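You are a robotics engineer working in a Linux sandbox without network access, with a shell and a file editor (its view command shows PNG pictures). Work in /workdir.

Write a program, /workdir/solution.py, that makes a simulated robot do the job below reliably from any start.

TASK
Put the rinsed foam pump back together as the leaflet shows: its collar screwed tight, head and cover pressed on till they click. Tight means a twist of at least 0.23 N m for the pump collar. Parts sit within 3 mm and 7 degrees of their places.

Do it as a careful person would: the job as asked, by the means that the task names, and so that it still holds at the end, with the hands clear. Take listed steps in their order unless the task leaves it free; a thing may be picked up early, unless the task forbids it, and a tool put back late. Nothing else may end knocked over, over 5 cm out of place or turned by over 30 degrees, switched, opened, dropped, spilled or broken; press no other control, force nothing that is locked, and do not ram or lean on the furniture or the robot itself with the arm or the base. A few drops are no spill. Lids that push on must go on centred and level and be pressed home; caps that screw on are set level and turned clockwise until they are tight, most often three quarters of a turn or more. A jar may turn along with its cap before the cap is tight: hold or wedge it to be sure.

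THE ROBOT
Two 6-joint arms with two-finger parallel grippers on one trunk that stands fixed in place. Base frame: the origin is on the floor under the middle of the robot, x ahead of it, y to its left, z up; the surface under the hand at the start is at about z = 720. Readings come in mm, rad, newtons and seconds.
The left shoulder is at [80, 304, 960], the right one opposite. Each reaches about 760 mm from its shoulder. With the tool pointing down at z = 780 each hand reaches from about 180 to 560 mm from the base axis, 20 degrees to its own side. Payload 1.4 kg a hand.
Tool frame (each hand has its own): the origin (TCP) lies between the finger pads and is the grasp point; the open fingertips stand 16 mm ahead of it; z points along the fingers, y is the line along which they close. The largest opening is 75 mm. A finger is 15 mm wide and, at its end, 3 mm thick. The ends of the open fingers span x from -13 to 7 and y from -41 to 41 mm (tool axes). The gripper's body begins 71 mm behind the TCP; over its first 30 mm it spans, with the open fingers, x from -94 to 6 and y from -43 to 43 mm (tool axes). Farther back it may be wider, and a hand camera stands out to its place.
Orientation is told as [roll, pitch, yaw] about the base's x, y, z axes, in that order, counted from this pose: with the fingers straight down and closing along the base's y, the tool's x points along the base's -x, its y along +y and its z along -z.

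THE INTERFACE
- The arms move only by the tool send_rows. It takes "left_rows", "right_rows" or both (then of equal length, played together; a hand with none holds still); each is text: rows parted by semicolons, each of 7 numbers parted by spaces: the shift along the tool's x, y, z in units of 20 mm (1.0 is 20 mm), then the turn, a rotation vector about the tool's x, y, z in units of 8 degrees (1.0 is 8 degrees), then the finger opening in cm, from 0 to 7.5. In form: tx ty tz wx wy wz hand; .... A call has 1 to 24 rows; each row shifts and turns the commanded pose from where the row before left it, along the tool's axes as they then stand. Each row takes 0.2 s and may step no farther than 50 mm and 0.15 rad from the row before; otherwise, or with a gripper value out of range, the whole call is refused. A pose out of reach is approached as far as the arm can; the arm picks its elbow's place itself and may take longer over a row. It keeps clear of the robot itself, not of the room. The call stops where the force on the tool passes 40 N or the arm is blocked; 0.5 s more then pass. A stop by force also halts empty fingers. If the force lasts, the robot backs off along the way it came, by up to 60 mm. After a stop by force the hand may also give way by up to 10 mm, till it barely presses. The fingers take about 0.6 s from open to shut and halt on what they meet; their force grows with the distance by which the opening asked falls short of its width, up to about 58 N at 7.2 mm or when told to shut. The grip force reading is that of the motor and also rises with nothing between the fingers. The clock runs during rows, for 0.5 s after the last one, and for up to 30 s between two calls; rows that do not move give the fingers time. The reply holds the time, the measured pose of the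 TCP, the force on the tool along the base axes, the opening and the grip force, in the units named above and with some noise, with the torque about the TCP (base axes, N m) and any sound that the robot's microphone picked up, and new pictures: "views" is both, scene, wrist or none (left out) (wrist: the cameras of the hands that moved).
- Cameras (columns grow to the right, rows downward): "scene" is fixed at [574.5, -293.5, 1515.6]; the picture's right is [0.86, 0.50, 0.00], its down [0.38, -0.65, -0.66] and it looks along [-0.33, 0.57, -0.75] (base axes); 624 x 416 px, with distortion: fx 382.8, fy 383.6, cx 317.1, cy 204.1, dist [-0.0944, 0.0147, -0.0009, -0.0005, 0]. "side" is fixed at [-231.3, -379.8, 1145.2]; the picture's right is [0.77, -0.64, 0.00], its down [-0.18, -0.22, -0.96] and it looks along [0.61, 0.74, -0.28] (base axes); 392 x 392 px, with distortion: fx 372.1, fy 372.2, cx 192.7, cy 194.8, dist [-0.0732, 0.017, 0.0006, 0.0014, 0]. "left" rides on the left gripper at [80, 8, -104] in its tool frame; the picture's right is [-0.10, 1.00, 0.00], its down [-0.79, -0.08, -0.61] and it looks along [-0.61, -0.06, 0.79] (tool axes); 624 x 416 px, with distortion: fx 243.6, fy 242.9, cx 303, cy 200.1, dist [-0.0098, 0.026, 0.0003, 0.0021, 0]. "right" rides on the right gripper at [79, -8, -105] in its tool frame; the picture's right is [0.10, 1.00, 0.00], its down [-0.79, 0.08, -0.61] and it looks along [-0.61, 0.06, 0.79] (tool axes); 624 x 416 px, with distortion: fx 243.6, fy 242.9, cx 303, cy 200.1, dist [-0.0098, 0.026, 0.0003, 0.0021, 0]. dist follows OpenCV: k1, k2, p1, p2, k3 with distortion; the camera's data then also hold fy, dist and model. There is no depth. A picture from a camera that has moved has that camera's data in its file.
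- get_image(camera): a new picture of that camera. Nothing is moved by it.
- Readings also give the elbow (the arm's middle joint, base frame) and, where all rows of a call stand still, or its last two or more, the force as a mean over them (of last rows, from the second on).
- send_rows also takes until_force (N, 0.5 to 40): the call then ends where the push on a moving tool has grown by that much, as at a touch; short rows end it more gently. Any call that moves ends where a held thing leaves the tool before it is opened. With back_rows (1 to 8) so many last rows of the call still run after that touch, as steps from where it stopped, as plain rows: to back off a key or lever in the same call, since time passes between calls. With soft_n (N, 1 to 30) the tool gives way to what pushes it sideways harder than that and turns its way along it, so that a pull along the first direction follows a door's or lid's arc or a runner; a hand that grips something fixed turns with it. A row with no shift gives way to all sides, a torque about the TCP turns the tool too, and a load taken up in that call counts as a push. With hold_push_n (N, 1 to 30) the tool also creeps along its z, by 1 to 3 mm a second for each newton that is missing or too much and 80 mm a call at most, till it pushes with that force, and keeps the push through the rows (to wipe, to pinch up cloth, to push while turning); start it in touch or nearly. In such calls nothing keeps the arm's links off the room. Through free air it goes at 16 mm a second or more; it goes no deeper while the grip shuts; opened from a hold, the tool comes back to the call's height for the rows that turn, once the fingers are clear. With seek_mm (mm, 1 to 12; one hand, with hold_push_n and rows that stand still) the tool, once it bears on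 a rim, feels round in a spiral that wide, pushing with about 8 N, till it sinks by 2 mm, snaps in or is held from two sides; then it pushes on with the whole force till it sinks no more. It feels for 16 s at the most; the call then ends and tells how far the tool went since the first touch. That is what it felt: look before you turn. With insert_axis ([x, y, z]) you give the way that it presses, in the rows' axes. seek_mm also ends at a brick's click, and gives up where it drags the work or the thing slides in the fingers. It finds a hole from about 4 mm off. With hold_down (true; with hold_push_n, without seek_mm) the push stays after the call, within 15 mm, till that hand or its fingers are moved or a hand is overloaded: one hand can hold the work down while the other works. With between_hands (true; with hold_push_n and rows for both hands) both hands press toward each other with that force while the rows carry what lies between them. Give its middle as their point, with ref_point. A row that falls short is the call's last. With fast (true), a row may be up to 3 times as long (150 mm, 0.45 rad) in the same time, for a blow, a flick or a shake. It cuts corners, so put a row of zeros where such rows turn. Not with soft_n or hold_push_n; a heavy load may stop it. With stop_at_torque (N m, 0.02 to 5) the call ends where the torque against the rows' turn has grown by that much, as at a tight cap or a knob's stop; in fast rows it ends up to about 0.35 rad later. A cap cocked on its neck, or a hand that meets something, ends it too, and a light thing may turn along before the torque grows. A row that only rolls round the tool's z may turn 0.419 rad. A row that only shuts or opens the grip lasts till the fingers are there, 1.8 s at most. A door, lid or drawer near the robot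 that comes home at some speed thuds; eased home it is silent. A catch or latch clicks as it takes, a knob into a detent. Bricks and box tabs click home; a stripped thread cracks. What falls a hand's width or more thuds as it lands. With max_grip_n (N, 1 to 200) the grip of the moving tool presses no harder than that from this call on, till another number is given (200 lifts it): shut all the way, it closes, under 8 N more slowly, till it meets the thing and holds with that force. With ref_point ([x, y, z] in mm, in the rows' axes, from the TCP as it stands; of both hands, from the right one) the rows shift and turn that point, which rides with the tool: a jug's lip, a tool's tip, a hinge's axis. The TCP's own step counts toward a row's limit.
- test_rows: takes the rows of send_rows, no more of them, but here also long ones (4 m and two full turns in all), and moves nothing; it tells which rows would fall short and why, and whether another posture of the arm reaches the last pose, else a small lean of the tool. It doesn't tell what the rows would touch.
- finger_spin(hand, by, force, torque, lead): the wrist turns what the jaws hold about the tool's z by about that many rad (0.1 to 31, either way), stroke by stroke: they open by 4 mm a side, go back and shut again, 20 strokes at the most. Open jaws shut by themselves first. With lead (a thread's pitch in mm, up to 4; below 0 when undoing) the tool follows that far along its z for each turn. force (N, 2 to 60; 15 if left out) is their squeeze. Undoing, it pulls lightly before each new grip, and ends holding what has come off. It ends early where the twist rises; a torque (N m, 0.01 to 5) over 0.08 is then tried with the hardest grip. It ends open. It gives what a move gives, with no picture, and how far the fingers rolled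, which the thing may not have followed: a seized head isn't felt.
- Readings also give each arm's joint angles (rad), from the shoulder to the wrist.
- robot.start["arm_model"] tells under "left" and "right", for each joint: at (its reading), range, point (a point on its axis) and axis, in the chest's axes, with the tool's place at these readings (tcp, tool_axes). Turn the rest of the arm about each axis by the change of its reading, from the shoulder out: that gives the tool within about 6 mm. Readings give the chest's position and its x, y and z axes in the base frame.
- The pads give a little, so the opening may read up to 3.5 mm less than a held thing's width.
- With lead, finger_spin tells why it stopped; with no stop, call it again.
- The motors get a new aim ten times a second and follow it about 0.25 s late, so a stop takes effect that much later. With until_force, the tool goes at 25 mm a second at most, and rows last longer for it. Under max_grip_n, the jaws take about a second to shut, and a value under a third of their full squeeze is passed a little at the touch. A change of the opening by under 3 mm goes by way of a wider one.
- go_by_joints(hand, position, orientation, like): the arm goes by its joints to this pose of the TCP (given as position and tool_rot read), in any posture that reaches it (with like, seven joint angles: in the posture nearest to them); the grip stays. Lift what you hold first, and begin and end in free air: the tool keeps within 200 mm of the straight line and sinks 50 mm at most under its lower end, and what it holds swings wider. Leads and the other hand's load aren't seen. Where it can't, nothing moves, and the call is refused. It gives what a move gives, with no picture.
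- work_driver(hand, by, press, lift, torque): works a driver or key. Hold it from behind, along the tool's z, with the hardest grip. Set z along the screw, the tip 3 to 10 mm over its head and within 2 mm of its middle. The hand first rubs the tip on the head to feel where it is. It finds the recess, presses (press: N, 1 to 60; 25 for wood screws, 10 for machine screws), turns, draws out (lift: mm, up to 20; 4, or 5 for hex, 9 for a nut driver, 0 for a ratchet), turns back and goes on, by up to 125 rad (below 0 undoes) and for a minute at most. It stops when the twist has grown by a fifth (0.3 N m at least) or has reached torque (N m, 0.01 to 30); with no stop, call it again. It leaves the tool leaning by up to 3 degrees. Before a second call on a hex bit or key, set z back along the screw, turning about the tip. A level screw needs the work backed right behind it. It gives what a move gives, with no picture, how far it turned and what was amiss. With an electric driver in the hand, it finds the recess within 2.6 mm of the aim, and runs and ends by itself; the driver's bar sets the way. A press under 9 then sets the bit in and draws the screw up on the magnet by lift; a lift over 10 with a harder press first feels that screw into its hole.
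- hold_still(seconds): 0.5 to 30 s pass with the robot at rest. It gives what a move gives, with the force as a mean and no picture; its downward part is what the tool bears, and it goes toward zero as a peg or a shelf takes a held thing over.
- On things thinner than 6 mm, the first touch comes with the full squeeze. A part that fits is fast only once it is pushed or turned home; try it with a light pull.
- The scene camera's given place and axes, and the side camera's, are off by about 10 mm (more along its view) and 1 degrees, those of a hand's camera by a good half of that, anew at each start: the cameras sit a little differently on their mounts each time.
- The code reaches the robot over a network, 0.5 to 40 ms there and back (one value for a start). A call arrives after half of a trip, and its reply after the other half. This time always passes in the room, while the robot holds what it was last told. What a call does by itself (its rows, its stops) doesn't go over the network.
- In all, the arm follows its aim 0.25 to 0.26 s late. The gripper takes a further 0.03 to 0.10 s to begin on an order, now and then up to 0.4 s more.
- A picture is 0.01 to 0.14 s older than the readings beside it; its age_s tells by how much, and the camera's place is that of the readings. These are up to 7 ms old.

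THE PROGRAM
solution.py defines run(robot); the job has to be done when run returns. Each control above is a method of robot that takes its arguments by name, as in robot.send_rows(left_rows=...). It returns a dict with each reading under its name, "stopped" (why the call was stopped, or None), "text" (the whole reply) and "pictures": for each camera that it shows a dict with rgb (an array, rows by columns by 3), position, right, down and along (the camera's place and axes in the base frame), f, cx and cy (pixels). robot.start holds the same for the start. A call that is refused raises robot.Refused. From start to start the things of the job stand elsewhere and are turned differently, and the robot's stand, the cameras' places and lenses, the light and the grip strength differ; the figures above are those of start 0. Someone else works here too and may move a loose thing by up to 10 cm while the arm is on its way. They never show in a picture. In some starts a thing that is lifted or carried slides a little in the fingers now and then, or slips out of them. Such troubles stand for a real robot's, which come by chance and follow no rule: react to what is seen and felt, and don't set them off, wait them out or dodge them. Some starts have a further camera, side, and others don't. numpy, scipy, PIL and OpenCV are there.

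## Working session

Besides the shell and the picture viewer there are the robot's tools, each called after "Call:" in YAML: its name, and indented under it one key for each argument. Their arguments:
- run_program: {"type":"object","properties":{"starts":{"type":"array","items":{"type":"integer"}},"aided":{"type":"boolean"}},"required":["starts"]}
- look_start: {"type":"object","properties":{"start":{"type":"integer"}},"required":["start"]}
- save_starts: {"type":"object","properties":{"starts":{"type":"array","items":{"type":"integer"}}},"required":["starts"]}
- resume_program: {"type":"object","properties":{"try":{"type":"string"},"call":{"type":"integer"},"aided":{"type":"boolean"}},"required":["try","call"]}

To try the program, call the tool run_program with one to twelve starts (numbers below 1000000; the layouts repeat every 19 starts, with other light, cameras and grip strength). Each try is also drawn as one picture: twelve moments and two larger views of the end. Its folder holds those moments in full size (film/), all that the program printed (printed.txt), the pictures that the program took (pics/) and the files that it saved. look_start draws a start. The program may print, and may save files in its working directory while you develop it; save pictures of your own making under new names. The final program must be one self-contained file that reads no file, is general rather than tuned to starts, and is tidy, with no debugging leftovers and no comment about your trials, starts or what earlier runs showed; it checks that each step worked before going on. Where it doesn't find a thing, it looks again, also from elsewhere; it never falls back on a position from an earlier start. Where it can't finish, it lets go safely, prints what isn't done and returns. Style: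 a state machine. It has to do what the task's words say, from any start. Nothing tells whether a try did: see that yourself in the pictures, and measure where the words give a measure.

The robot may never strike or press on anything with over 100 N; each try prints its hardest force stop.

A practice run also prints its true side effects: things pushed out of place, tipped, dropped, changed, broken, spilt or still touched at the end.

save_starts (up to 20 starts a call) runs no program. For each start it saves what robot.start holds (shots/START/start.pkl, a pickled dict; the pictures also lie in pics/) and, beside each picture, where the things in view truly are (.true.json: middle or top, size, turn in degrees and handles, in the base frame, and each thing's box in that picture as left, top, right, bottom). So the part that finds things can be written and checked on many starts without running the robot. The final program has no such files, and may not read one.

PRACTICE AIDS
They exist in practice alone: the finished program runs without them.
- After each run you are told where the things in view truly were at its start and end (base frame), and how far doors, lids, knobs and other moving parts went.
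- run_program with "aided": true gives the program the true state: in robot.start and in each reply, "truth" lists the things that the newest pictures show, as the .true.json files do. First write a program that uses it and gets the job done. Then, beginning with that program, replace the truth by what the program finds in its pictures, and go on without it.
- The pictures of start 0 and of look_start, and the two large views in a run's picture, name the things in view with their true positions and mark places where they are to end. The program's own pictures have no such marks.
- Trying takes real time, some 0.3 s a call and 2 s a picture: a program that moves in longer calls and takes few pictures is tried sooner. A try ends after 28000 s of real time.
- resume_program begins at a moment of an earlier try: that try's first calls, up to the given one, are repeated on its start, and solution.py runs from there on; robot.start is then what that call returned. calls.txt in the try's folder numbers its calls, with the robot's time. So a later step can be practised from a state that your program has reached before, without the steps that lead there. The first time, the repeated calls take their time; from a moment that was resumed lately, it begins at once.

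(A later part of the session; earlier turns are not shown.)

```bash
cd /workdir; cat dev/src/4_room.py dev/src/5_arm.py
```

```text
# ---------------------------------------------------------------- the room

def block(origin, axes, low, high):
    low, high = np.array(low, float), np.array(high, float)
    return origin + axes @ (low + high) / 2, axes, (high - low) / 2


class Room:
    """The parts on the table, and named lists of boxes for all else that the arms must keep clear of."""

    def __init__(self, chest):
        self.parts = {}
        self.blocks = {"robot": [block(chest, np.eye(3), low, high) for low, high in (
            ((-300, -430, -400), (160, 430, -88)), ((-300, -75, -90), (-10, 75, 900)),
            ((0, 240, -90), (122, 360, 40)), ((0, -360, -90), (122, -240, 40)))]}

    def distance(self, points, without=()):
        """From each point to the nearest thing, up to 90 mm."""
        flat = points.reshape(-1, 3)
        nearest = np.full(len(flat), 90.0) if "table" in without else np.minimum(flat[:, 2] - TABLE, 90)
        x, y, z = np.ascontiguousarray(flat.T)

        def within(middle, reach):
            return np.nonzero((z < middle[2] + reach[2]) & (np.abs(x - middle[0]) < reach[0])
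                              & (np.abs(y - middle[1]) < reach[1]))[0]

        for name, blocks in self.blocks.items():
            for middle, axes, half in blocks if name not in without else ():
                near = within(middle, np.abs(axes) @ half + 90)
                out = np.abs(axes.T @ (flat[near] - middle).T) - half[:, None]
                nearest[near] = np.minimum(nearest[near], norm(np.maximum(out, 0).T) + np.minimum(out.max(0), 0))
        for kind, body in self.parts.items():
            if kind not in without:
                near = within(body.middle, np.abs(body.axis) * kind.height / 2 + kind.radius + 90)
                nearest[near] = np.minimum(nearest[near], body.distance(flat[near]))
        return nearest.reshape(points.shape[:-1])

    def in_sight(self, eyes, points, without=()):
        """Whether nothing known stands between eyes and points."""
        way = eyes - points
        reach = np.minimum(np.arange(12, 200, 5.0), norm(way)[..., None])
        lines = np.broadcast_to(points, way.shape)[..., None, :] + reach[..., None] * unit(way)[..., None, :]
        return self.distance(lines, (*without, "table")).min(-1) > 1

    def behind_holder(self, eye, points):
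        hidden = np.zeros(len(points), bool)
        for middle, axes, half in self.blocks.get("holder", ())[2:]:
            start, way = (eye - middle) @ axes, (points - eye) @ axes + 1e-9
            near, far = (-np.sign(way) * half - start) / way, (np.sign(way) * half - start) / way
            hidden |= (near.max(1) < np.minimum(far.min(1), 1)) & (far.min(1) > 0)
        return hidden

    def is_free(self, point, kind):
        """Whether a point is outside all things but the given part, and not in or over an upright one."""
        point = np.r_[point[:2], max(point[2], TABLE + HOLDER_PLATE + 3)]
        inside = [norm(point[:2] - other.middle[:2]) < other.kind.radius + 2
                  for other in self.parts.values() if other.kind is not kind and abs(other.axis[2]) > 0.94]
        return not any(inside) and self.distance(point, (kind, "holder") if kind is PIN else (kind,)) > 0.5

    def has_room_for(self, body):
        return all(self.is_free(body.at(share * body.kind.height), body.kind) for share in (0.4, 0.6, 0.85))


WORK_AREA = (160, -190), (630, 530)


def around(xy, reach):
    return np.maximum(xy[:2] - reach, WORK_AREA[0]), np.minimum(xy[:2] + reach, WORK_AREA[1])


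def spots(views, kind, region):
    """Places on the table where most views show a patch like the part, the likeliest first."""
    (x0, y0), (x1, y1) = region
    xs, ys = np.arange(x0, x1, 3.0), np.arange(y0, y1, 3.0)
    points = grid(xs, ys, [TABLE + min(kind.radius, kind.height / 2) + 3]).reshape(len(xs), len(ys), 3)
    total, weight = 0.0, 0.5
    for view in views:
        pixels = view.project(points)
        seen = sample(view.open, pixels) * np.minimum(1, 300 / norm(points - view.eye)).astype(np.float32) ** 2
        image = sample(view.channel(kind.tint, 1.0), pixels) * seen
        fine, wide = (cv2.GaussianBlur(image, (0, 0), s) / (cv2.GaussianBlur(seen, (0, 0), s) + 1e-3)
                      for s in (kind.radius / 8, 4 + kind.radius / 2.5))
        total, weight = total + seen * np.tanh((fine - wide) / (2 * kind.contrast)), weight + seen
    merit = cv2.GaussianBlur(total / weight, (0, 0), kind.radius / 6)
    while merit.max() > 0:
        xy = points.reshape(-1, 3)[merit.argmax(), :2]
        merit[norm(points[..., :2] - xy) < 12 + kind.radius / 2] = -1
        yield xy


def other_ways(kind, xy):
    """A part lying or upside down, with the bulk of its outline over xy."""
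    heights = np.arange(kind.height)
    areas = np.array([kind.radius_at(h, h) for h in heights]) ** 2
    bulk = areas @ heights / areas.sum() - kind.height / 2
    for slope, level in kind.rests():
        for heading in circle(24) if slope < 2.9 else [] if kind is SPRING else [0.0]:
            axis = np.array([np.sin(slope) * np.cos(heading), np.sin(slope) * np.sin(heading), np.cos(slope)])
            yield Body(kind, np.r_[xy - bulk * axis[:2], TABLE + level], axis)


def nearest_views(views, room, body, count=6):
    ends = np.array([body.at(0), body.middle, body.at(body.kind.height)])
    ends[:, 2] = np.maximum(ends[:, 2], TABLE + 8)
    views = [view for view in views if view.shows(ends).any()]
    if not views:
        return views
    clear = room.in_sight(np.array([view.eye for view in views])[:, None], ends, (body.kind,))
    shown = (clear & [view.shows(ends) for view in views]).sum(1)
    order = np.argsort([norm(view.eye - body.middle) for view in views] - 150 * shown)
    return [views[k] for k in order[:count] if shown[k]]


def refine(views, body):
    """A rough find, fitted to the views and scored anew."""
    spread = (6, 6, 0.7, 0.0002) if abs(body.axis[2]) > 0.99 else (6, 6, 2.5, 0.15)
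    body, = fit(views, [body], [spread], reaches=(3.5, 2.5, 1.5, 1.5))
    return best_shift(views, body, np.zeros((1, 3)))


def standing_ways(room, kind, xy):
    """A part upright at xy: the way it is put ready and, close to the holder, on its plate."""
    by_holder = kind is not PIN and any(norm(np.maximum(np.abs((np.r_[xy, TABLE] - middle) @ axes) - half, 0)) < 12
                                        for middle, axes, half in room.blocks.get("holder", ()))
    return [as_laid_out(kind, xy)] + [standing(kind, xy, HOLDER_PLATE)] * by_holder


def scan(views, room, kind, region):
    """Rough places of a large upright part, the likeliest first."""
    (x0, y0), (x1, y1) = region
    found = []
    for xy in grid(np.arange(x0 + 35, x1 + 35, 70), np.arange(y0 + 35, y1 + 35, 70)):
        near = nearest_views(views, room, standing(kind, xy), 5)
        found.append(best_shift(near, standing(kind, xy), grid(span(36, 4), span(36, 4), [0]), most=30, blur=2.0))
    return [body.middle[:2] for body in sorted(found, key=lambda body: -body.score)]


def search(views, room, kind, region):
    """The best find of a part in a region of the table, or None."""
    def free(places, count):
        places = (xy for xy in places if room.is_free(np.r_[xy, TABLE + kind.radius], kind))
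        return [(xy, nearest_views(views, room, standing(kind, xy))) for xy in islice(places, count)]

    patches, found = free(spots(views, kind, region), 10), []
    shifts = grid(span(18, 2), span(18, 2), [0])
    for xy, near in [] if kind is BARREL else free(scan(views, room, kind, region), 6) if kind in (BOTTLE, COVER) else patches:
        found += filter(room.has_room_for, [best_shift(near, body, shifts) for body in standing_ways(room, kind, xy)])
    if max((body.score for body in found), default=0) < 0.7:
        shifts = grid(span(15, 2.5), span(15, 2.5), [0])
        for xy, near in patches[:4]:
            ways = filter(room.has_room_for, [best_shift(near[:4], body, shifts) for body in other_ways(kind, xy)])
            found += sorted(ways, key=lambda body: -body.score)[:2]
    found = [refine(nearest_views(views, room, body), body) for body in sorted(found, key=lambda b: -b.score)[:4]]
    best = max(found, key=lambda body: body.score + 0.06 * body.upright, default=None)
    return best if best and best.score > {BOTTLE: 0.35, SPRING: 0.6}.get(kind, 0.5) else None


def outline_of(corners, step):
    """Edge points, tangents and outward ways of a flat polygon."""
    corners = np.array(corners, float)
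    found = []
    for a, b in zip(corners, np.roll(corners, -1, 0)):
        along = unit(b - a)
        away = a - corners.mean(0)
        count = max(1, int(norm(b - a) / step))
        found += [(a + f * (b - a), along, unit(away - along * (away @ along))) for f in (np.arange(count) + 0.5) / count]
    return np.array(found).transpose(1, 0, 2)


def best_placing(views, outlines, placings, shifts):
    """Origin and axes at which outlines, each with its tint, fit the views best."""
    best = -np.inf, None, None
    for origin, axes in placings:
        merit = 0
        for edges, tint in outlines:
            placed = edges @ axes.T + np.array([origin, np.zeros(3), np.zeros(3)])[:, None]
            merit = merit + match(views, lambda _: placed, tint, 0.15, shifts, most=40)
        if merit.max() > best[0]:
            best = merit.max(), origin + shifts[merit.argmax()], axes
    return best[1:]


def find_holder(views, pin):
    """The holder's plate, its rail with the pin in the middle, and the cage at its end."""
    views = sorted(views, key=lambda view: norm(view.eye - pin.middle))[:7]
    outlines = [(outline_of([(-71, -30, 5), (158, -30, 5), (158, 30, 5), (-71, 30, 5)], 10), GREY),
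                (outline_of([(91, -22, 84), (149, -22, 84), (149, 22, 84), (91, 22, 84)], 8), GREY)]
    origin = np.r_[pin.middle[:2], TABLE]
    _, axes = best_placing(views, outlines, [(origin, about(2, a)) for a in circle(150)], grid([-2, 2], [-2, 2], [0]))
    _, axes = best_placing(views, outlines, [(origin, axes @ about(2, a)) for a in span(0.04, 0.008)], np.zeros((1, 3)))
    return [block(origin, axes, low, high) for low, high in (
        ((-71, -30, -9), (158, 30, HOLDER_PLATE)), ((-65, -12, 0), (69, 12, HOLDER_RAIL)),
        ((91, -22, 0), (96, 22, 84)), ((144, -22, 0), (149, 22, 84)), ((91, -22, 78), (149, 22, 84)),
        ((91, -22, 0), (149, 22, 12)))]


def find_leaflet(views):
    """The leaflet on its stand, found by the yellow disc on it and then by its edges."""
    slope = about(1, -1.1)
    middle = slope @ [46, -126, 0]
    disc = outline_of(middle + 31 * about(2, circle(30))[:, :, 0] @ slope.T, 20), COLLAR.tint
    sheet = outline_of(np.array([(0, 210, 0), (0, -210, 0), (120, -210, 0), (120, 210, 0)]) @ slope.T, 12), GREY
    places = [(np.r_[xy, TABLE], np.eye(3)) for xy in grid(np.arange(450, 680, 60), np.arange(0, 420, 60))]
    origin, _ = best_placing(views, [disc], places, grid(span(30, 4), span(30, 4), [0]))
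    places = [(origin + middle - about(2, a) @ middle, about(2, a)) for a in span(0.15, 0.015)]
    origin, axes = best_placing(views, [disc, sheet], places, grid(span(8, 2), span(8, 2), [0]))
    return [block(origin, axes @ slope, (-5, -214, -150), (302, 214, 4))]


def find_housings(views, rightmost):
    """The row of tall filter housings on the right, and all that stands beyond it."""
    region = (180, -330), (600, min(-90, rightmost - 40))
    shifts = grid(span(18, 2), span(18, 2), [0])
    found = [best_shift(views, standing(HOUSING, xy), shifts) for xy in islice(spots(views, HOUSING, region), 10)]
    best = max(found, key=lambda body: body.score + 0.002 * body.middle[1])
    edge = best.middle[1] + HOUSING.radius + 6
    return [block(np.zeros(3), np.eye(3), (150, -900, 0), (best.middle[0] + 230, edge, TABLE + HOUSING.height + 4)),
            block(np.zeros(3), np.eye(3), (480, -900, 0), (900, edge - 90, 1100))]


def find_wall(views):
    """The wall on the left, found by the dark gap along the table's edge."""
    ys = np.arange(380, 640, 2.0)
    points = grid(ys, np.arange(240, 460, 8.0), [TABLE])[:, [1, 0, 2]].reshape(len(ys), -1, 3)
    total, weight = 0.0, 1e-3
    for view in views:
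        pixels = view.project(points)
        seen = sample(view.open, pixels) * (300 / norm(points - view.eye)) ** 4
        total, weight = total + seen * sample(view.channel(GREY), pixels), weight + seen
    light = total / weight
    dip = np.median(np.minimum(light[:-16], light[16:]) - light[8:-8], 1)
    return [block(np.zeros(3), np.eye(3), (0, ys[8 + dip.argmax()] - 3, 0), (900, 900, 1500))]


# ---------------------------------------------------------------- the arms

class Link:
    """The robot and its latest reply."""

    def __init__(self, robot):
        self.robot, self.reply, self.snaps = robot, robot.start, 0

    def send(self, **arguments):
        try:
            self.reply = self.robot.send_rows(**arguments)
        except self.robot.Refused as refusal:
            raise Setback(f"a motion was refused: {refusal}") from None
        self.snaps += any(line.startswith("heard") and ("snap" in line or "click" in line)
                          for line in self.reply["text"].splitlines())

    def look(self, *arms):
        self.send(views="wrist", **{arm.name + "_rows": arm.row(np.zeros(3), np.zeros(3)) for arm in arms})
        return [View(self.reply["pictures"][arm.name], arm) for arm in arms]


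class Arm:
    """One arm: its readings, its calibration, what it holds (in tool axes) and its motions."""

    def __init__(self, link, room, name):
        self.link, self.room, self.name = link, room, name
        self.side = 1 if name == "left" else -1
        self.base = np.array(link.reply["chest position"]) + [60, 300 * self.side, 0]
        self.other, self.load, self.held_gap, self.barred = None, [], 0.0, []
        self.error, self.offset = np.zeros(15), np.zeros(3)
        self.opening = min(75.0, self.gap)
        picture = link.reply["pictures"][name]
        tcp, rot = self.reading()
        axes = np.array([picture["right"], picture["down"], picture["along"]]).T
        self.eye, self.eye_axes = find_mount(picture, rot.T @ (picture["position"] - tcp), rot.T @ axes,
                                             self.side, self.gap)

    def read(self, what):
        return np.array(self.link.reply[self.name + "_" + what], float)

    @property
    def gap(self):
        return max(float(self.read("finger_gap")), 0.0)

    def reading(self):
        return self.read("position"), Rotation.from_euler("xyz", self.read("tool_rot")).as_matrix() @ DOWN

    def joints(self):
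        return inverse(self.base, *self.reading())

    def true_pose(self, q, error=None):
        error = self.error if error is None else error
        tcp, rot, _ = forward(self.base, q + joint_error(error, q))
        return tcp + error[9:12] + rot @ error[12:], rot

    def pose(self):
        return self.true_pose(self.joints())

    def solve(self, tcp, rot):
        """The joint readings at which the tool truly has this pose."""
        q = inverse(self.base, tcp - self.error[9:12] - rot @ self.error[12:], rot)
        return q - joint_error(self.error, q - joint_error(self.error, q))

    def held(self):
        return [body.moved(*self.pose()) for body in self.load]

    def take(self, bodies):
        tcp, rot = self.pose()
        self.load, self.held_gap = [body.moved(-rot.T @ tcp, rot.T) for body in bodies], self.gap

    def outline(self):
        """The arm as it stands, in groups of balls whose convex hulls cover it."""
        q = self.joints()
        links = link_balls(forward(self.base, q + joint_error(self.error, q))[2])
        return [carried(balls, *self.pose()) for balls in hand_balls(self.gap)] + [links[2:8], links[7:]]

    def balls(self, q, gap=None, load=()):
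        """The arm at some joints, as balls with the margin that each piece needs."""
        finger, thumb, palm, camera = hand_balls(self.gap if gap is None else gap)
        hand = np.vstack([finger, thumb, palm + [0, 0, 0, 4], camera + [0, 0, 0, 5]] + [body.balls() for body in load])
        links = link_balls(forward(self.base, q + joint_error(self.error, q))[2]) + [0, 0, 0, 8]
        return np.concatenate([links[..., 2:, :], carried(hand, *self.true_pose(q))], -2)

    def clearance(self, q, gap=None, load=(), without=(), beside=None, low=False):
        """The room left round the arm at each row of joints, and to the balls beside, if given.

        With low, being close to the table does not count as long as it is not touched.
        """
        free = np.full(len(q), -100.0)
        good = joint_room(q) > 0.03
        for barred in self.barred:
            good &= np.abs(q - barred).max(1) > 0.15
        if good.any():
            balls = self.balls(q[good], gap, load)
            space = self.room.distance(balls[..., :3], (*without, "table") if low else without)
            space = np.where(balls[..., 2] - balls[..., 3] < TABLE, np.minimum(space, balls[..., 2] - TABLE), space)
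            upper = balls[:, :1, :3] - self.base
            hand = balls[:, 5:, :3] - self.base
            share = np.clip((hand * upper).sum(-1, keepdims=True) / LINKS[0] ** 2, 0, 1)
            space[:, 5:] = np.minimum(space[:, 5:], norm(hand - share * upper) - 46)
            for k in range(0, len(balls), 32) if beside is not None else ():
                apart = (cdist(balls[k:k + 32, :, :3].reshape(-1, 3), beside[:, :3]) - beside[:, 3]).min(1)
                space[k:k + 32] = np.minimum(space[k:k + 32], apart.reshape(-1, space.shape[1]))
            free[good] = (space - balls[..., 3]).min(1)
        return free

    def row(self, shift, rotation):
        return " ".join(f"{v:.4f}" for v in (*shift / 20, *np.degrees(rotation) / 8, self.opening / 10))

    def play(self, tcps, rots, **options):
        """Runs through read poses. False where a stop that the options asked for ended it early."""
        tcp, rot = self.reading()
        rows = []
        for next_tcp, next_rot in zip(tcps, rots):
            rows.append(self.row(rot.T @ (next_tcp - tcp), turn_vector(rot.T @ next_rot)))
            tcp, rot = next_tcp, next_rot
        for first in range(0, len(rows), 24):
            self.link.send(**{self.name + "_rows": ";".join(rows[first:first + 24])}, **options)
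            if self.load and not self.holds():
                raise Setback(f"the {self.load[0].kind.name} left the fingers")
            if "out of reach" in self.link.reply["text"]:
                self.barred.append(inverse(self.base, tcp, rot))
                raise Setback(f"the {self.name} arm could not get there")
            if self.link.reply["stopped"]:
                if "until_force" in options or "stop_at_torque" in options:
                    return False
                raise Setback(self.link.reply["stopped"])
        return True

    def holds(self):
        return self.gap > max(0.6 * self.held_gap - 0.5, 0.6)

    @staticmethod
    def eased(steps):
        share = np.linspace(0, 1, 2 + int(1.5 * steps))[1:, None]
        return share * share * (3 - 2 * share)

    def line(self, tcp, rot=None, step=20, **options):
        """Goes straight to a pose. Each call also makes up for what the last one fell short."""
        q = self.solve(tcp, self.pose()[1] if rot is None else rot)
        if joint_room(q) < -0.05:
            raise Setback(f"a pose is out of the {self.name} arm's reach")
        (start, start_rot), (end, end_rot, _) = self.reading(), forward(self.base, q)
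        rotation = turn_vector(start_rot.T @ end_rot)
        share = self.eased(max(norm(end - start) / step, norm(rotation) / min(0.13, step / 100)))
        return self.play(start + share * (end - start), start_rot @ turn(share * rotation), **options)

    def settle(self, tcp, rot, within=1.2):
        """Makes up for sag and friction, but does not go on pushing against something."""
        rest = self.read("ft_force")
        for _ in range(3):
            if norm(self.pose()[0] - tcp) < within or norm(self.read("ft_force") - rest) > 7:
                break
            self.line(tcp, rot, step=8)

    def nudge(self, shift):
        """A small shift in a single row, which scatters less than a longer motion does."""
        tcp, rot = self.reading()
        self.play([tcp + rot @ self.pose()[1].T @ shift], [rot])

    def twist(self, angle):
        """Turns the hand about the plumb line through what it pinches."""
        tcp, rot = self.pose()
        rotation = rot.T @ (angle * UP)
        pinch = np.array([0, 0, PINCH_DEPTH])
        self.link.send(**{self.name + "_rows": self.row(pinch - turn(rotation) @ pinch, rotation)})

    def swing(self, goal):
        """Goes to some joints with all of them turning evenly."""
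        start = self.joints()
        tcps, rots, _ = forward(self.base, start + np.linspace(0, 1, 21)[:, None] * (goal - start))
        turns = norm(turn_vector(rots[1:] @ rots[:-1].transpose(0, 2, 1)))
        steps = 20 * max(norm(np.diff(tcps, axis=0)).max() / (25 if self.load else 40), turns.max() / 0.14)
        self.play(*forward(self.base, start + self.eased(steps) * (goal - start))[:2])

    def travel(self, tcp, rot):
        """Goes to a pose by a way that keeps clear of everything."""
        goal = self.solve(tcp, rot)
        if np.abs(goal - self.joints()).max() > 0.015:
            for q in self.route(self.joints(), goal):
                self.swing(q)

    def route(self, start, goal):
        """Joints to pass from start to goal: the cheapest way through a web whose legs are checked as needed."""
        beside = self.other.balls(self.other.joints(), load=self.other.load)
        ends = np.array([start, goal])
        end_free, end_tcps = self.clearance(ends, None, self.load, (), beside), self.true_pose(ends)[0]
        if end_free[1] < min(-6, end_free[0]):
            self.barred.append(goal)
            raise Setback(f"there is no room for the {self.name} arm where it should go")
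        near = np.vstack([self.ways_out(q) for q in ends])
        spread = np.random.default_rng(0).normal(0, 0.35, (8,) + near.shape)
        nodes = np.vstack([near, (near + spread).reshape(-1, 6)])
        nodes = np.vstack([ends, nodes[self.clearance(nodes, None, self.load, (), beside) > 2]])
        costs, checked = cdist(nodes, nodes, "chebyshev") + 0.15, set()
        while len(checked) < 900:
            before = dijkstra(costs, indices=1, return_predecessors=True)[1]
            path = [0]
            while path[-1] != 1 and path[-1] >= 0:
                path.append(before[path[-1]])
            if path[-1] < 0:
                break
            legs = [leg for leg in zip(path, path[1:]) if frozenset(leg) not in checked]
            if not legs:
                return nodes[path[1:]]
            for a, b in legs:
                way = np.linspace(nodes[a], nodes[b], 3 + int(costs[a, b] / 0.05))
                wanted = np.minimum(20, (end_free + 0.3 * norm(self.true_pose(way)[0][:, None] - end_tcps)).min(1) - 1)
                free = self.clearance(way, None, self.load, (), beside)
                blocked = (free - np.minimum(wanted, 0.5 * wanted)).min() < -1 or free[1:-1].min() < -50
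                costs[a, b] = costs[b, a] = np.inf if blocked else costs[a, b] + 0.3 * max((wanted - free).max(), 0)
                checked.add(frozenset((a, b)))
        self.barred.append(goal)
        raise Setback(f"the {self.name} arm has no clear way")

    def ways_out(self, q):
        """Joints to pass on leaving q: above it, behind it, and drawn in toward the shoulder."""
        tcp, rot = self.true_pose(q)
        drawn_in = np.array([q[0], -0.15, 0.15, 0.0, 0.0, q[5]])
        back = tcp + np.array([30 * UP, 70 * UP, 140 * UP, -50 * rot[:, 2], -90 * rot[:, 2] + 30 * UP,
                               90 * unit((self.base - tcp) * [1, 1, 0]) + 30 * UP])
        return np.vstack([self.solve(back, np.array([rot] * len(back))), (q + drawn_in) / 2, drawn_in])

    def park(self):
        self.travel(self.base + [200, 20 * self.side, 40], facing(0.1 * self.side))

    def grip(self, opening, squeeze=None):
        self.opening = float(np.clip(opening, 0, 75))
        options = {"max_grip_n": squeeze} if squeeze else {}
        self.link.send(**{self.name + "_rows": self.row(np.zeros(3), np.zeros(3))}, **options)
```

```bash
cd /workdir; cat dev/src/6_plans.py; cat dev/build.sh dev/ed.py dev/ov.py dev/pics.py
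```

```text
# ---------------------------------------------------------------- planning

PINCH_DEPTH = 10.0
APPROACH = 45.0
CAMERA_PITCH = 0.658
WORK_SPOT = np.array([335.0, 150.0])


def ease(arm, tcps, rots, gap, without=(), beside=None):
    """How freely an arm can take each series of poses (last axis): up to 2, and -inf where it cannot."""
    q = arm.solve(tcps, np.broadcast_to(rots, tcps.shape + (3,)))
    merit = np.minimum(joint_room(q).min(-1), 0.45) / 0.45
    able, free = merit > 0.12, np.full(merit.shape, 20.0)
    for k in range(q.shape[-2]):
        free[able] = np.minimum(free[able], arm.clearance(q[able, k], gap, (), without, beside, low=True))
        able &= free > 0
    return np.where(able, merit + np.sqrt(np.abs(free) / 20), -np.inf)


def way_out(room, body):
    """The sideways shift, mostly none, after which a part can be lifted straight up."""
    sideways = [np.zeros(3)] + [length * unit(way * [1, 1, 0]) + 3 * UP for length in (10, 30, 55, 80)
                                for way in (body.axis, *about(2, circle(12))[:, :, 0])]
    balls = body.balls()[:, :3]
    now = room.distance(balls, (body.kind, "table")).min()
    for shift in sideways:
        steps = np.vstack([np.linspace(0.2, 1, 5)[:, None] * shift, shift + np.arange(6, 100, 6)[:, None] * UP])
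        if room.distance(balls + steps[:, None], (body.kind, "table")).min() > min(now, 3) - 1.0:
            return shift
    return sideways[0]


@dataclass
class Grip:
    """A way to take a part: at the height pinch, with the fingers set aside along the tool's x."""
    arm: Arm
    body: Body
    pinch: float
    play: float
    aside: float = 0.0
    rot: np.ndarray = None
    merit: float = 0.0

    @property
    def width(self):
        return self.body.kind.width_at(self.pinch)

    @property
    def opening(self):
        return min(self.width + self.play, 75)

    @property
    def tcp(self):
        """Raised where the fingertips would touch the table."""
        tcp = self.body.at(self.pinch) + self.rot @ [self.aside, 0, -PINCH_DEPTH]
        tips = carried(np.vstack(hand_balls(self.opening)[:2]), tcp, self.rot)
        return tcp + UP * np.maximum(TABLE + 1.2 - (tips[..., 2] - tips[..., 3]).min(-1), 0)[..., None]

    @property
    def load(self):
        return self.body.moved(-self.rot.T @ self.tcp, self.rot.T)

    def on(self, body):
        return replace(self, body=body, rot=swing_onto(self.body.axis, body.axis) @ self.rot)

    def leanings(self, nozzle):
        """This grip at its best for each lean of the fingers against the part's axis."""
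        body = self.body
        heading, lean = grid(circle(36), span(np.pi, 0.15)).T
        rot = frame(body.axis) @ facing(heading, lean)
        keep = (np.abs(rot[:, 2, 1]) < 0.2) & (rot[:, 2, 2] < -0.3)
        if nozzle is not None:
            keep &= np.abs(rot[:, :, 1] @ nozzle) < 0.6
        rot, lean = rot[keep], lean[keep]
        tcp, out = replace(self, rot=rot).tcp, way_out(self.arm.room, body)
        shut = carried(np.vstack(hand_balls(self.width + 1.5)), tcp, rot)
        poses = np.stack([tcp, *(tcp - back * rot[:, :, 2] for back in (APPROACH / 2, APPROACH))], 1)
        merit = np.minimum(ease(self.arm, poses, rot[:, None], self.opening, (body.kind,)),
                           ease(self.arm, tcp[:, None] + out + np.array([0 * UP, 25 * UP, 50 * UP]), rot[:, None],
                                self.width, (body.kind,)))
        merit -= 2 * np.abs(rot[:, 2, 1]) + 0.5 * (1 + rot[:, 2, 2]) + 1.5 * np.abs(np.sin(lean)) * body.upright
        merit[(body.distance(shut[..., :3]) - shut[..., 3]).min(1) < 0] = -np.inf
        best = [np.nonzero(lean == value)[0][merit[lean == value].argmax()] for value in np.unique(lean)]
        return [replace(self, rot=rot[k], merit=self.merit + merit[k]) for k in best if merit[k] > -np.inf]


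def placings(arm, load, width, goal, rise):
    """Merits, TCPs and tool axes for bringing a held part down to goal from rise above it.

    Where the opened fingers would meet the pump, the poses end that much higher.
    """
    rot = turn(circle(36)[:, None] * goal.axis) @ frame(goal.axis) @ frame(load.axis).T
    tcp = goal.middle - rot @ load.middle
    gap, without, lift = width + 8, (load.kind,), 0.0
    if goal.upright and goal.at(0)[2] > TABLE + 10:
        fingers, lifts = carried(np.vstack(hand_balls(gap)[:2]), tcp[0], rot[0]), np.arange(0, 60, 0.5)
        free = (arm.room.distance(fingers[:, :3] + lifts[:, None, None] * UP, without) - fingers[:, 3]).min(1)
        lift = lifts[free < 1.5].max(initial=-0.5) + 0.5
    tcp = tcp + lift * UP
    merit = ease(arm, tcp[:, None] + np.array([4, 25, max(rise - lift, 50)])[:, None] * UP, rot[:, None], gap, without)
    return merit - 5 * np.abs(rot[:, 2, 1]), tcp, rot


def best_grip(arms, body, pinches, goals, rise, nozzle=None):
    """The best grip that leads to one of the goals (pairs of merit and Body), and that goal.

    Narrower openings and grips beside the part's middle are tried where the room is tight.
    """
    best = -np.inf, None, None
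    ends = [body] + [replace(body, axis=-body.axis)] * (body.kind is SPRING and not body.upright)
    for play, aside, cost in ((22, 0, 0.0), (11, 0, 0.5), (11, 3, 0.9), (11, -3, 0.9)):
        for arm, end, pinch in product(arms, ends, pinches):
            handicap = cost + 0.5 * (arm.side < 0)
            if best[0] > max((worth for worth, _ in goals), default=-9) + 3.4 - handicap:
                continue
            grips = Grip(arm, end, pinch, play, aside, merit=-handicap).leanings(nozzle)
            for grip, (worth, goal) in product(sorted(grips, key=lambda grip: -grip.merit), goals):
                if grip.merit + worth + 2 > best[0]:
                    total = grip.merit + worth + placings(arm, grip.load, grip.width, goal, rise)[0].max()
                    best = max(best, (total, grip, goal), key=lambda option: option[0])
    return best


def spot_merit(room, kind, xy):
    """How good places are for setting a part down: clear of other things, and handy for both arms."""
    points = np.c_[xy, np.full(len(xy), TABLE + 15)]
    free = room.distance(points, (kind, "table")) - kind.radius
    return np.minimum(free, 55) / 30 - 3 * (free < 12) - (norm(xy - WORK_SPOT) / 130) ** 2


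def free_spots(room, kind, count):
    xy = grid(np.arange(250, 450, 10), np.arange(-40, 340, 10))
    merit = spot_merit(room, kind, xy)
    for _ in range(count):
        yield merit.max(), xy[merit.argmax()]
        merit[norm(xy - xy[merit.argmax()]) < 50] = -np.inf


def waysides(arms, body, seat, rise):
    """Merits and poses in which a part may be set down, to be taken from there in a better grip."""
    room, kind = arms[0].room, body.kind
    spots = list(free_spots(room, kind, 4))
    found = [(merit + 3, standing(kind, xy)) for merit, xy in spots if kind.stands]
    lying = []
    for merit, xy in spots if seat and not body.upright else ():
        for rest in list(other_ways(kind, xy))[::2]:
            if abs(rest.axis[2]) < 0.9 and room.distance(rest.balls()[:, :3], (kind, "table")).min() > 14:
                grips = Grip(arms[0], rest, kind.pinch, 22).leanings(None)
                onward = [grip.merit + placings(grip.arm, grip.load, grip.width, seat, rise)[0].max() for grip in grips]
                lying += [(merit / 2 + max(onward) - 3, rest)] if onward and max(onward) > -np.inf else []
        if len(lying) > 5:
            break
    return found + sorted(lying, key=lambda option: -option[0])[:8]


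def viewpoints(arm, target, rises, distances, without=()):
    """Merits, TCPs, tool axes and sight lines of poses from which the camera sees target beside the fingers."""
    heading, rise, distance, below, aside = grid(circle(24), rises, distances, (0.15, 0.4), (-0.5, 0, 0.5)).T
    sight = np.c_[np.cos(rise) * np.cos(heading), np.cos(rise) * np.sin(heading), -np.sin(rise)]
    eye = target - distance[:, None] * sight
    rot = facing(heading + aside, np.pi / 2 - rise + below - CAMERA_PITCH)
    tcp = eye - rot @ arm.eye
    merit = ease(arm, tcp[:, None], rot[:, None], 75.0) - distance / 120 - 0.2 * np.abs(aside)
    keep = merit > -np.inf
    keep[keep] = arm.clearance(arm.solve(tcp[keep], rot[keep]), 75.0) > 12
    keep[keep] = arm.room.in_sight(eye[keep], target, without)
    return merit[keep], tcp[keep], rot[keep], sight[keep]


def plan_watch(arm, mouth, merits, paths, rots):
    """Which of an arm's paths to take, and a pose from which the other hand then watches from the side."""
    view_merits, view_tcps, view_rots, sights = viewpoints(arm.other, mouth, (0.2, 0.4, 0.6), (150, 180, 215, 260), SEAT)
    view_joints = arm.other.solve(view_tcps, view_rots)
    best = -np.inf, None, None
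    for k in np.argsort(-merits)[:24:2]:
        if merits[k] == -np.inf or not len(sights):
            break
        joints = arm.solve(paths[k], np.array([rots[k]] * len(paths[k])))
        beside = arm.balls(joints, arm.gap + 12, arm.load).reshape(-1, 4)
        own_sight = unit((mouth - paths[k, 0] - rots[k] @ arm.eye) * [1, 1, 0])
        across = np.abs(np.cross(own_sight, unit(sights * [1, 1, 0]))[:, 2])
        merit = merits[k] + view_merits + 3 * np.minimum(across, 0.92)
        chosen = np.argsort(-merit)[:400]
        free = arm.other.clearance(view_joints[chosen], 75.0, without=(*SEAT, "table"), beside=beside)
        merit = np.where(free > 14, merit[chosen] + np.minimum(free, 35) / 25, -np.inf)
        if merit.max() > best[0]:
            v = chosen[merit.argmax()]
            best = merit.max(), k, (view_tcps[v], view_rots[v])
    if best[1] is None:
        raise Setback("there is no room for both hands at the pump")
    return best[1:]


def plan_insertion(arm, goal, rise, mouth):
    """The inserting hand's last pose, and the pose of the other hand that watches."""
    merits, tcps, rots = placings(arm, arm.load[0], arm.gap, goal, rise)
    top = goal.middle[2] + rise - (rots[0] @ arm.load[0].middle)[2]
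    paths = tcps[:, None] + np.linspace(0, max(top - tcps[0, 2], 50), 3)[:, None] * UP
    k, watch = plan_watch(arm, mouth, merits, paths, rots)
    return (tcps[k], rots[k]), watch


def collar_poses(xy, yaws, lift=0.0, lean=0.0):
    rot = facing(yaws, lean)
    return np.r_[xy[:2], TABLE + SEAT[COLLAR] + 3 + COLLAR.pinch + lift] - PINCH_DEPTH * rot[..., 2], rot


def stroke_range(arm, xy):
    """The widest run of yaws through which a hand can turn the collar, from the highest down."""
    yaws = np.arctan2(*(xy - arm.base[:2])[::-1]) - span(2.4, 0.07)
    tcp, rot = collar_poses(xy, yaws)
    able = ease(arm, tcp[:, None] + np.array([0 * UP, 45 * UP]), rot[:, None], 75.0, SEAT) > 0.9
    runs = np.split(np.arange(len(yaws)), np.nonzero(np.diff(able))[0] + 1)
    return yaws[max(runs, key=lambda run: able[run].sum())] if able.any() else yaws[:0]


HOLD_HEIGHT, HOLD_APPROACH, HOLD_TURN = 42.0, 60.0, 0.6


@dataclass
class Hold:
    """How one hand holds the bottle, at xy and lift over the table, while the other turns the collar.

    The turning hand leans by lean, takes the collar at first_yaw and starts each stroke at yaw.
    """
    xy: np.ndarray
    lift: float
    rot: np.ndarray
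    first_yaw: float
    yaw: float
    lean: float
    down: tuple = None


def plan_hold(turner, spot):
    """The merit of the best Hold, and that Hold. There is room for both hands only with the pump lifted."""
    holder, best = turner.other, (-np.inf, None)
    heading, lean = grid(circle(36), (1.3, 1.4, 1.5)).T
    rots, tilts, yaws = facing(heading, lean), np.array([0, -0.25, -0.5]), circle(36)
    tcp, rot = collar_poses(spot, yaws, 0, tilts[:, None])
    taking = ease(turner, np.stack([tcp, tcp - 40 * rot[..., 2], tcp + 80 * UP], -2), rot[..., None, :, :], 72.0, PUMP_BELOW_MESH)
    for xy, lift in product((spot, *grid((330, 390), (80, 160))), (50, 80, 130)):
        worth = -lift / 150 - norm(xy - spot) / 150
        if worth + 6 < best[0]:
            continue
        tcps = np.r_[xy, TABLE + lift + HOLD_HEIGHT] - np.array([4, HOLD_APPROACH])[:, None] * rots[:, None, :, 2]
        merits = worth + ease(holder, tcps, rots[:, None], 75.0, PUMP_BELOW_MESH)
        merits[holder.clearance(holder.solve(tcps[:, 0], rots), 75.0, without=PUMP_BELOW_MESH) < 4] = -np.inf
        for k in np.argsort(-merits)[:8]:
            if merits[k] + 4 <= best[0]:
                break
            middle, tilt = grid(heading[k] + span(0.6, 0.3), tilts).T
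            tcp, rot = collar_poses(xy, middle[:, None] + [HOLD_TURN / 2, 0, -HOLD_TURN / 2], lift, tilt[:, None])
            beside = holder.balls(holder.solve(tcps[k, 0], rots[k]), 75.0)
            free = turner.clearance(turner.solve(tcp, rot).reshape(-1, 6), 62.0, (), PUMP_BELOW_MESH, beside)
            free = free.reshape(-1, 3).min(1)
            merit = merits[k] + ease(turner, tcp, rot, 62.0, PUMP_BELOW_MESH) + np.minimum(free, 30) / 15 + tilt
            merit += np.tile(np.minimum(taking.max(1) - 1.5, 0), len(merit) // len(tilts))
            merit[free < 10] = -np.inf
            j = merit.argmax()
            if merit[j] > best[0]:
                best = merit[j], Hold(xy, lift, rots[k], yaws[taking[j % len(tilts)].argmax()],
                                      middle[j] + HOLD_TURN / 2, tilt[j])
    return best


#!/bin/sh
cd /workdir/dev; cat src/[0-9]*.py > pump.py
def sub(p,*pairs):
    p='/workdir/dev/src/'+p; s=open(p).read()
    for a,b in pairs:
        assert s.count(a)==1,(a,s.count(a)); s=s.replace(a,b)
    open(p,'w').write(s)
def between(p,a,b,new):
    p='/workdir/dev/src/'+p; s=open(p).read(); assert s.count(a)==1,(a,s.count(a)); i=s.index(a); j=s.index(b,i); open(p,'w').write(s[:i]+new+s[j:])
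import sys,glob,cv2; sys.path.insert(0,'/workdir/dev'); from mont import mont
import numpy as np
run=glob.glob('/workdir/runs/%s'%sys.argv[1])[0]; ims=[];labels=[]
for k in sys.argv[2:]:
    for f in sorted(glob.glob('%s/ov/%03d_*.jpg'%(run,int(k)))):
        im=cv2.imread(f)
        for j in range(im.shape[1]//420): ims.append(im[:,j*420:(j+1)*420]); labels.append(f.split('/')[-1][:-4])
mont(ims,'/tmp/m.png',4,1,labels)
import sys,glob,cv2; sys.path.insert(0,'/workdir/dev'); from mont import mont
ims=[];L=[]
for a in sys.argv[1:]:
    run,ks=a.split(':'); fs=sorted(f for f in glob.glob('/workdir/runs/%s/pics/*.png'%run) if not f.split('/')[-1].startswith('000'))
    for k in ks.split(','): f=fs[int(k)-1]; ims.append(cv2.imread(f)); L.append(run[4:]+' '+f.split('/')[-1])
mont(ims,'/tmp/m.png',3 if len(ims)>4 else 2,1,L)
```

```bash
cd /workdir; cat runs/034_start15/log.txt | cut -c1-260
```

```text
SURVEY bottle call0 real1 sim0
FETCH bottle call36 real189 sim60
  grip l pinch111 play22 aside0 lean0.00 m1.6 goal [340. 220. 779.] [0. 0. 1.]
  001_pick_bottle l d[4.2 2.5 0.6] s0.48 tilt0 T[ 11.7 -15.    2.8] 0
  002_pick_bottle l d[ 0.1 -0.5  0.3] s0.49 tilt0 T[ 11.8 -15.4   3.1] 0
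  gap 38.7 39.2
PUT_DOWN bottle call50 real228 sim110
    steer 0.0/9.5/1 0.0/6.2/2 0.0/2.4/1 0.3/-0.0/1 1.3/-1.7/4 4.1/-1.6/6
  003_seen_bottle l d[-2.9  0.   2.1] s0.70 tilt0 T[  9.1 -12.    2.1] 0
  005 study(2) None
setback: the barrel is not where it seemed to be
RECOVER barrel call69 real275 sim141
  006 hunt barrel at [250. 140.] [255.6 139.7 735.3] s0.71 tilt80 T[  8.6 -11.3   3.3] 80 T [247. 151. 732.]
  008 study(2) [253.7 139.  735.3] s0.75 tilt80 T[  6.7 -12.    3.3] 80
  010 study(2) None
setback: the barrel is not where it seemed to be
RECOVER barrel call85 real330 sim189
  011 hunt barrel at [250. 140.] [255.1 139.3 735.3] s0.70 tilt80 T[  8.1 -11.7   3.3] 80 T [247. 151. 732.]
  013 study(2) [253.7 139.  735.4] s0.75 tilt80 T[  6.7 -12.    3.4] 80
  015 study(2) [255.3 138.3 735.1] s0.75 tilt79 T[  8.3 -12.7   3.1] 80
FETCH barrel call102 real390 sim235
  grip l pinch110 play22 aside0 lean1.20 m2.0 
  016_pick_barrel l d[0.1 1.  2.5] s0.71 tilt80 T[  8.4 -11.7   5.6] 80
  017_pick_barrel l d[ 0.5 -0.8  0.3] s0.69 tilt81 T[  8.9 -12.5   5.9] 80
  gap 37.1 38.0
INSERT barrel call116 real411 sim255
  018_cmp_barrel m0.1/0.6/0.7/0.7 foot145.3 d[-3.7  0.4] tilt0.6 lift3.1 bot0.65 bar0.93 T foot145 d[-4.  3.] tilt1
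  019_cmp_barrel m0.1/0.6/0.7/0.8 foot130.9 d[-0.7  0.4] tilt0.1 lift2.9 bot0.62 bar0.97 T foot131 d[0. 1.] tilt1
  020_cmp_barrel m0.6/0.5/0.6/0.7 foot38.7 d[ 2.5 -1.4] tilt1.2 lift-0.1 bot0.82 bar0.87 T foot39 d[ 2. -1.] tilt0
   [141] left hand out of reach, approached as far as the arm can: row 2 (row 2: the arm would meet the robot's body; short by 11.0 mm and 0.0 rad) [-0.79, 0.01, 1.14, -1.56, 1.12, 0.99] [0.8, 0.8, -0.27, -1.52, 0.69, 0.44]
setback: the left arm could not get there
    steer 2.4/2.6/1 1.9/1.2/0 1.2/0.1/1 0.1/-1.6/-0 0.5/-2.0/2 0.0/11.6/-1 0.0/5.6/1 2.6/5.5/0 4.9/5.1/-0 7.5/4.9/0 9.9/4.7/2
RECOVER barrel call141 real477 sim294
FETCH barrel call141 real477 sim294
  grip l pinch110 play11 aside-3 lean1.20 m-1.7 
  021_pick_barrel l d[2.9 6.5 0.1] s0.03 tilt0 T[11.1 -6.2  0.1] 0
setback: the barrel is not where it was
RECOVER barrel call149 real510 sim323
  021 hunt barrel at [330. 220.] None T [327. 233. 789.]
  022 hunt barrel at [370. 220.] None T [327. 233. 789.]
  023 hunt barrel at [290. 220.] None T [327. 233. 789.]
  024 hunt barrel at [330. 260.] None T [327. 233. 789.]
  025 hunt barrel at [350. 180.] None T [327. 233. 789.]
  025 hunt barrel at [330. 220.] None T [327. 233. 789.]
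  025 hunt barrel at [390. 140.] None T [327. 233. 789.]
  026 hunt barrel at [350. 280.] None T [327. 233. 789.]
  027 hunt barrel at [310. 180.] None T [327. 233. 789.]
  027 hunt barrel at [330. 220.] None T [327. 233. 789.]
  028 hunt barrel at [410. 340.] None T [327. 233. 789.]
  028 hunt barrel at [390. 140.] None T [327. 233. 789.]
  029 hunt barrel at [370. 240.] None T [327. 233. 789.]
  029 hunt barrel at [390. 140.] None T [327. 233. 789.]
  030 hunt barrel at [170. 280.] None T [327. 233. 789.]
  031 hunt barrel at [230.  40.] None T [327. 233. 789.]
setback: the barrel is nowhere to be seen
RECOVER barrel call187 real677 sim450
  031 hunt barrel at [330. 220.] None T [327. 233. 789.]
  032 hunt barrel at [370. 220.] None T [327. 233. 789.]
  033 hunt barrel at [290. 220.] None T [327. 233. 789.]
  034 hunt barrel at [370. 260.] None T [327. 233. 789.]
  035 hunt barrel at [350. 160.] None T [327. 233. 789.]
  036 hunt barrel at [330. 280.] None T [327. 233. 789.]
  036 hunt barrel at [330. 240.] None T [327. 233. 789.]
  036 hunt barrel at [390. 140.] None T [327. 233. 789.]
  036 hunt barrel at [330. 240.] None T [327. 233. 789.]
  036 hunt barrel at [390. 140.] None T [327. 233. 789.]
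  036 hunt barrel at [330. 200.] None T [327. 233. 789.]
  036 hunt barrel at [390. 140.] None T [327. 233. 789.]
  037 hunt barrel at [170. 240.] None T [327. 233. 789.]
  037 hunt barrel at [330. 240.] None T [327. 233. 789.]
  038 hunt barrel at [350. 160.] None T [327. 233. 789.]
  039 hunt barrel at [370. 340.] None T [327. 233. 789.]
setback: the barrel is nowhere to be seen
GIVE_UP barrel call214 real774 sim537
Not done: the barrel is not fitted; the spring is not fitted; the pin is not fitted; the piston is not fitted; the collar is not fitted; the mesh is not fitted; the head is not fitted; the cover is not fitted; the collar is not tight
END calls 215 pics 58 real 778 cpu 163 setbacks 10 MB 323
```

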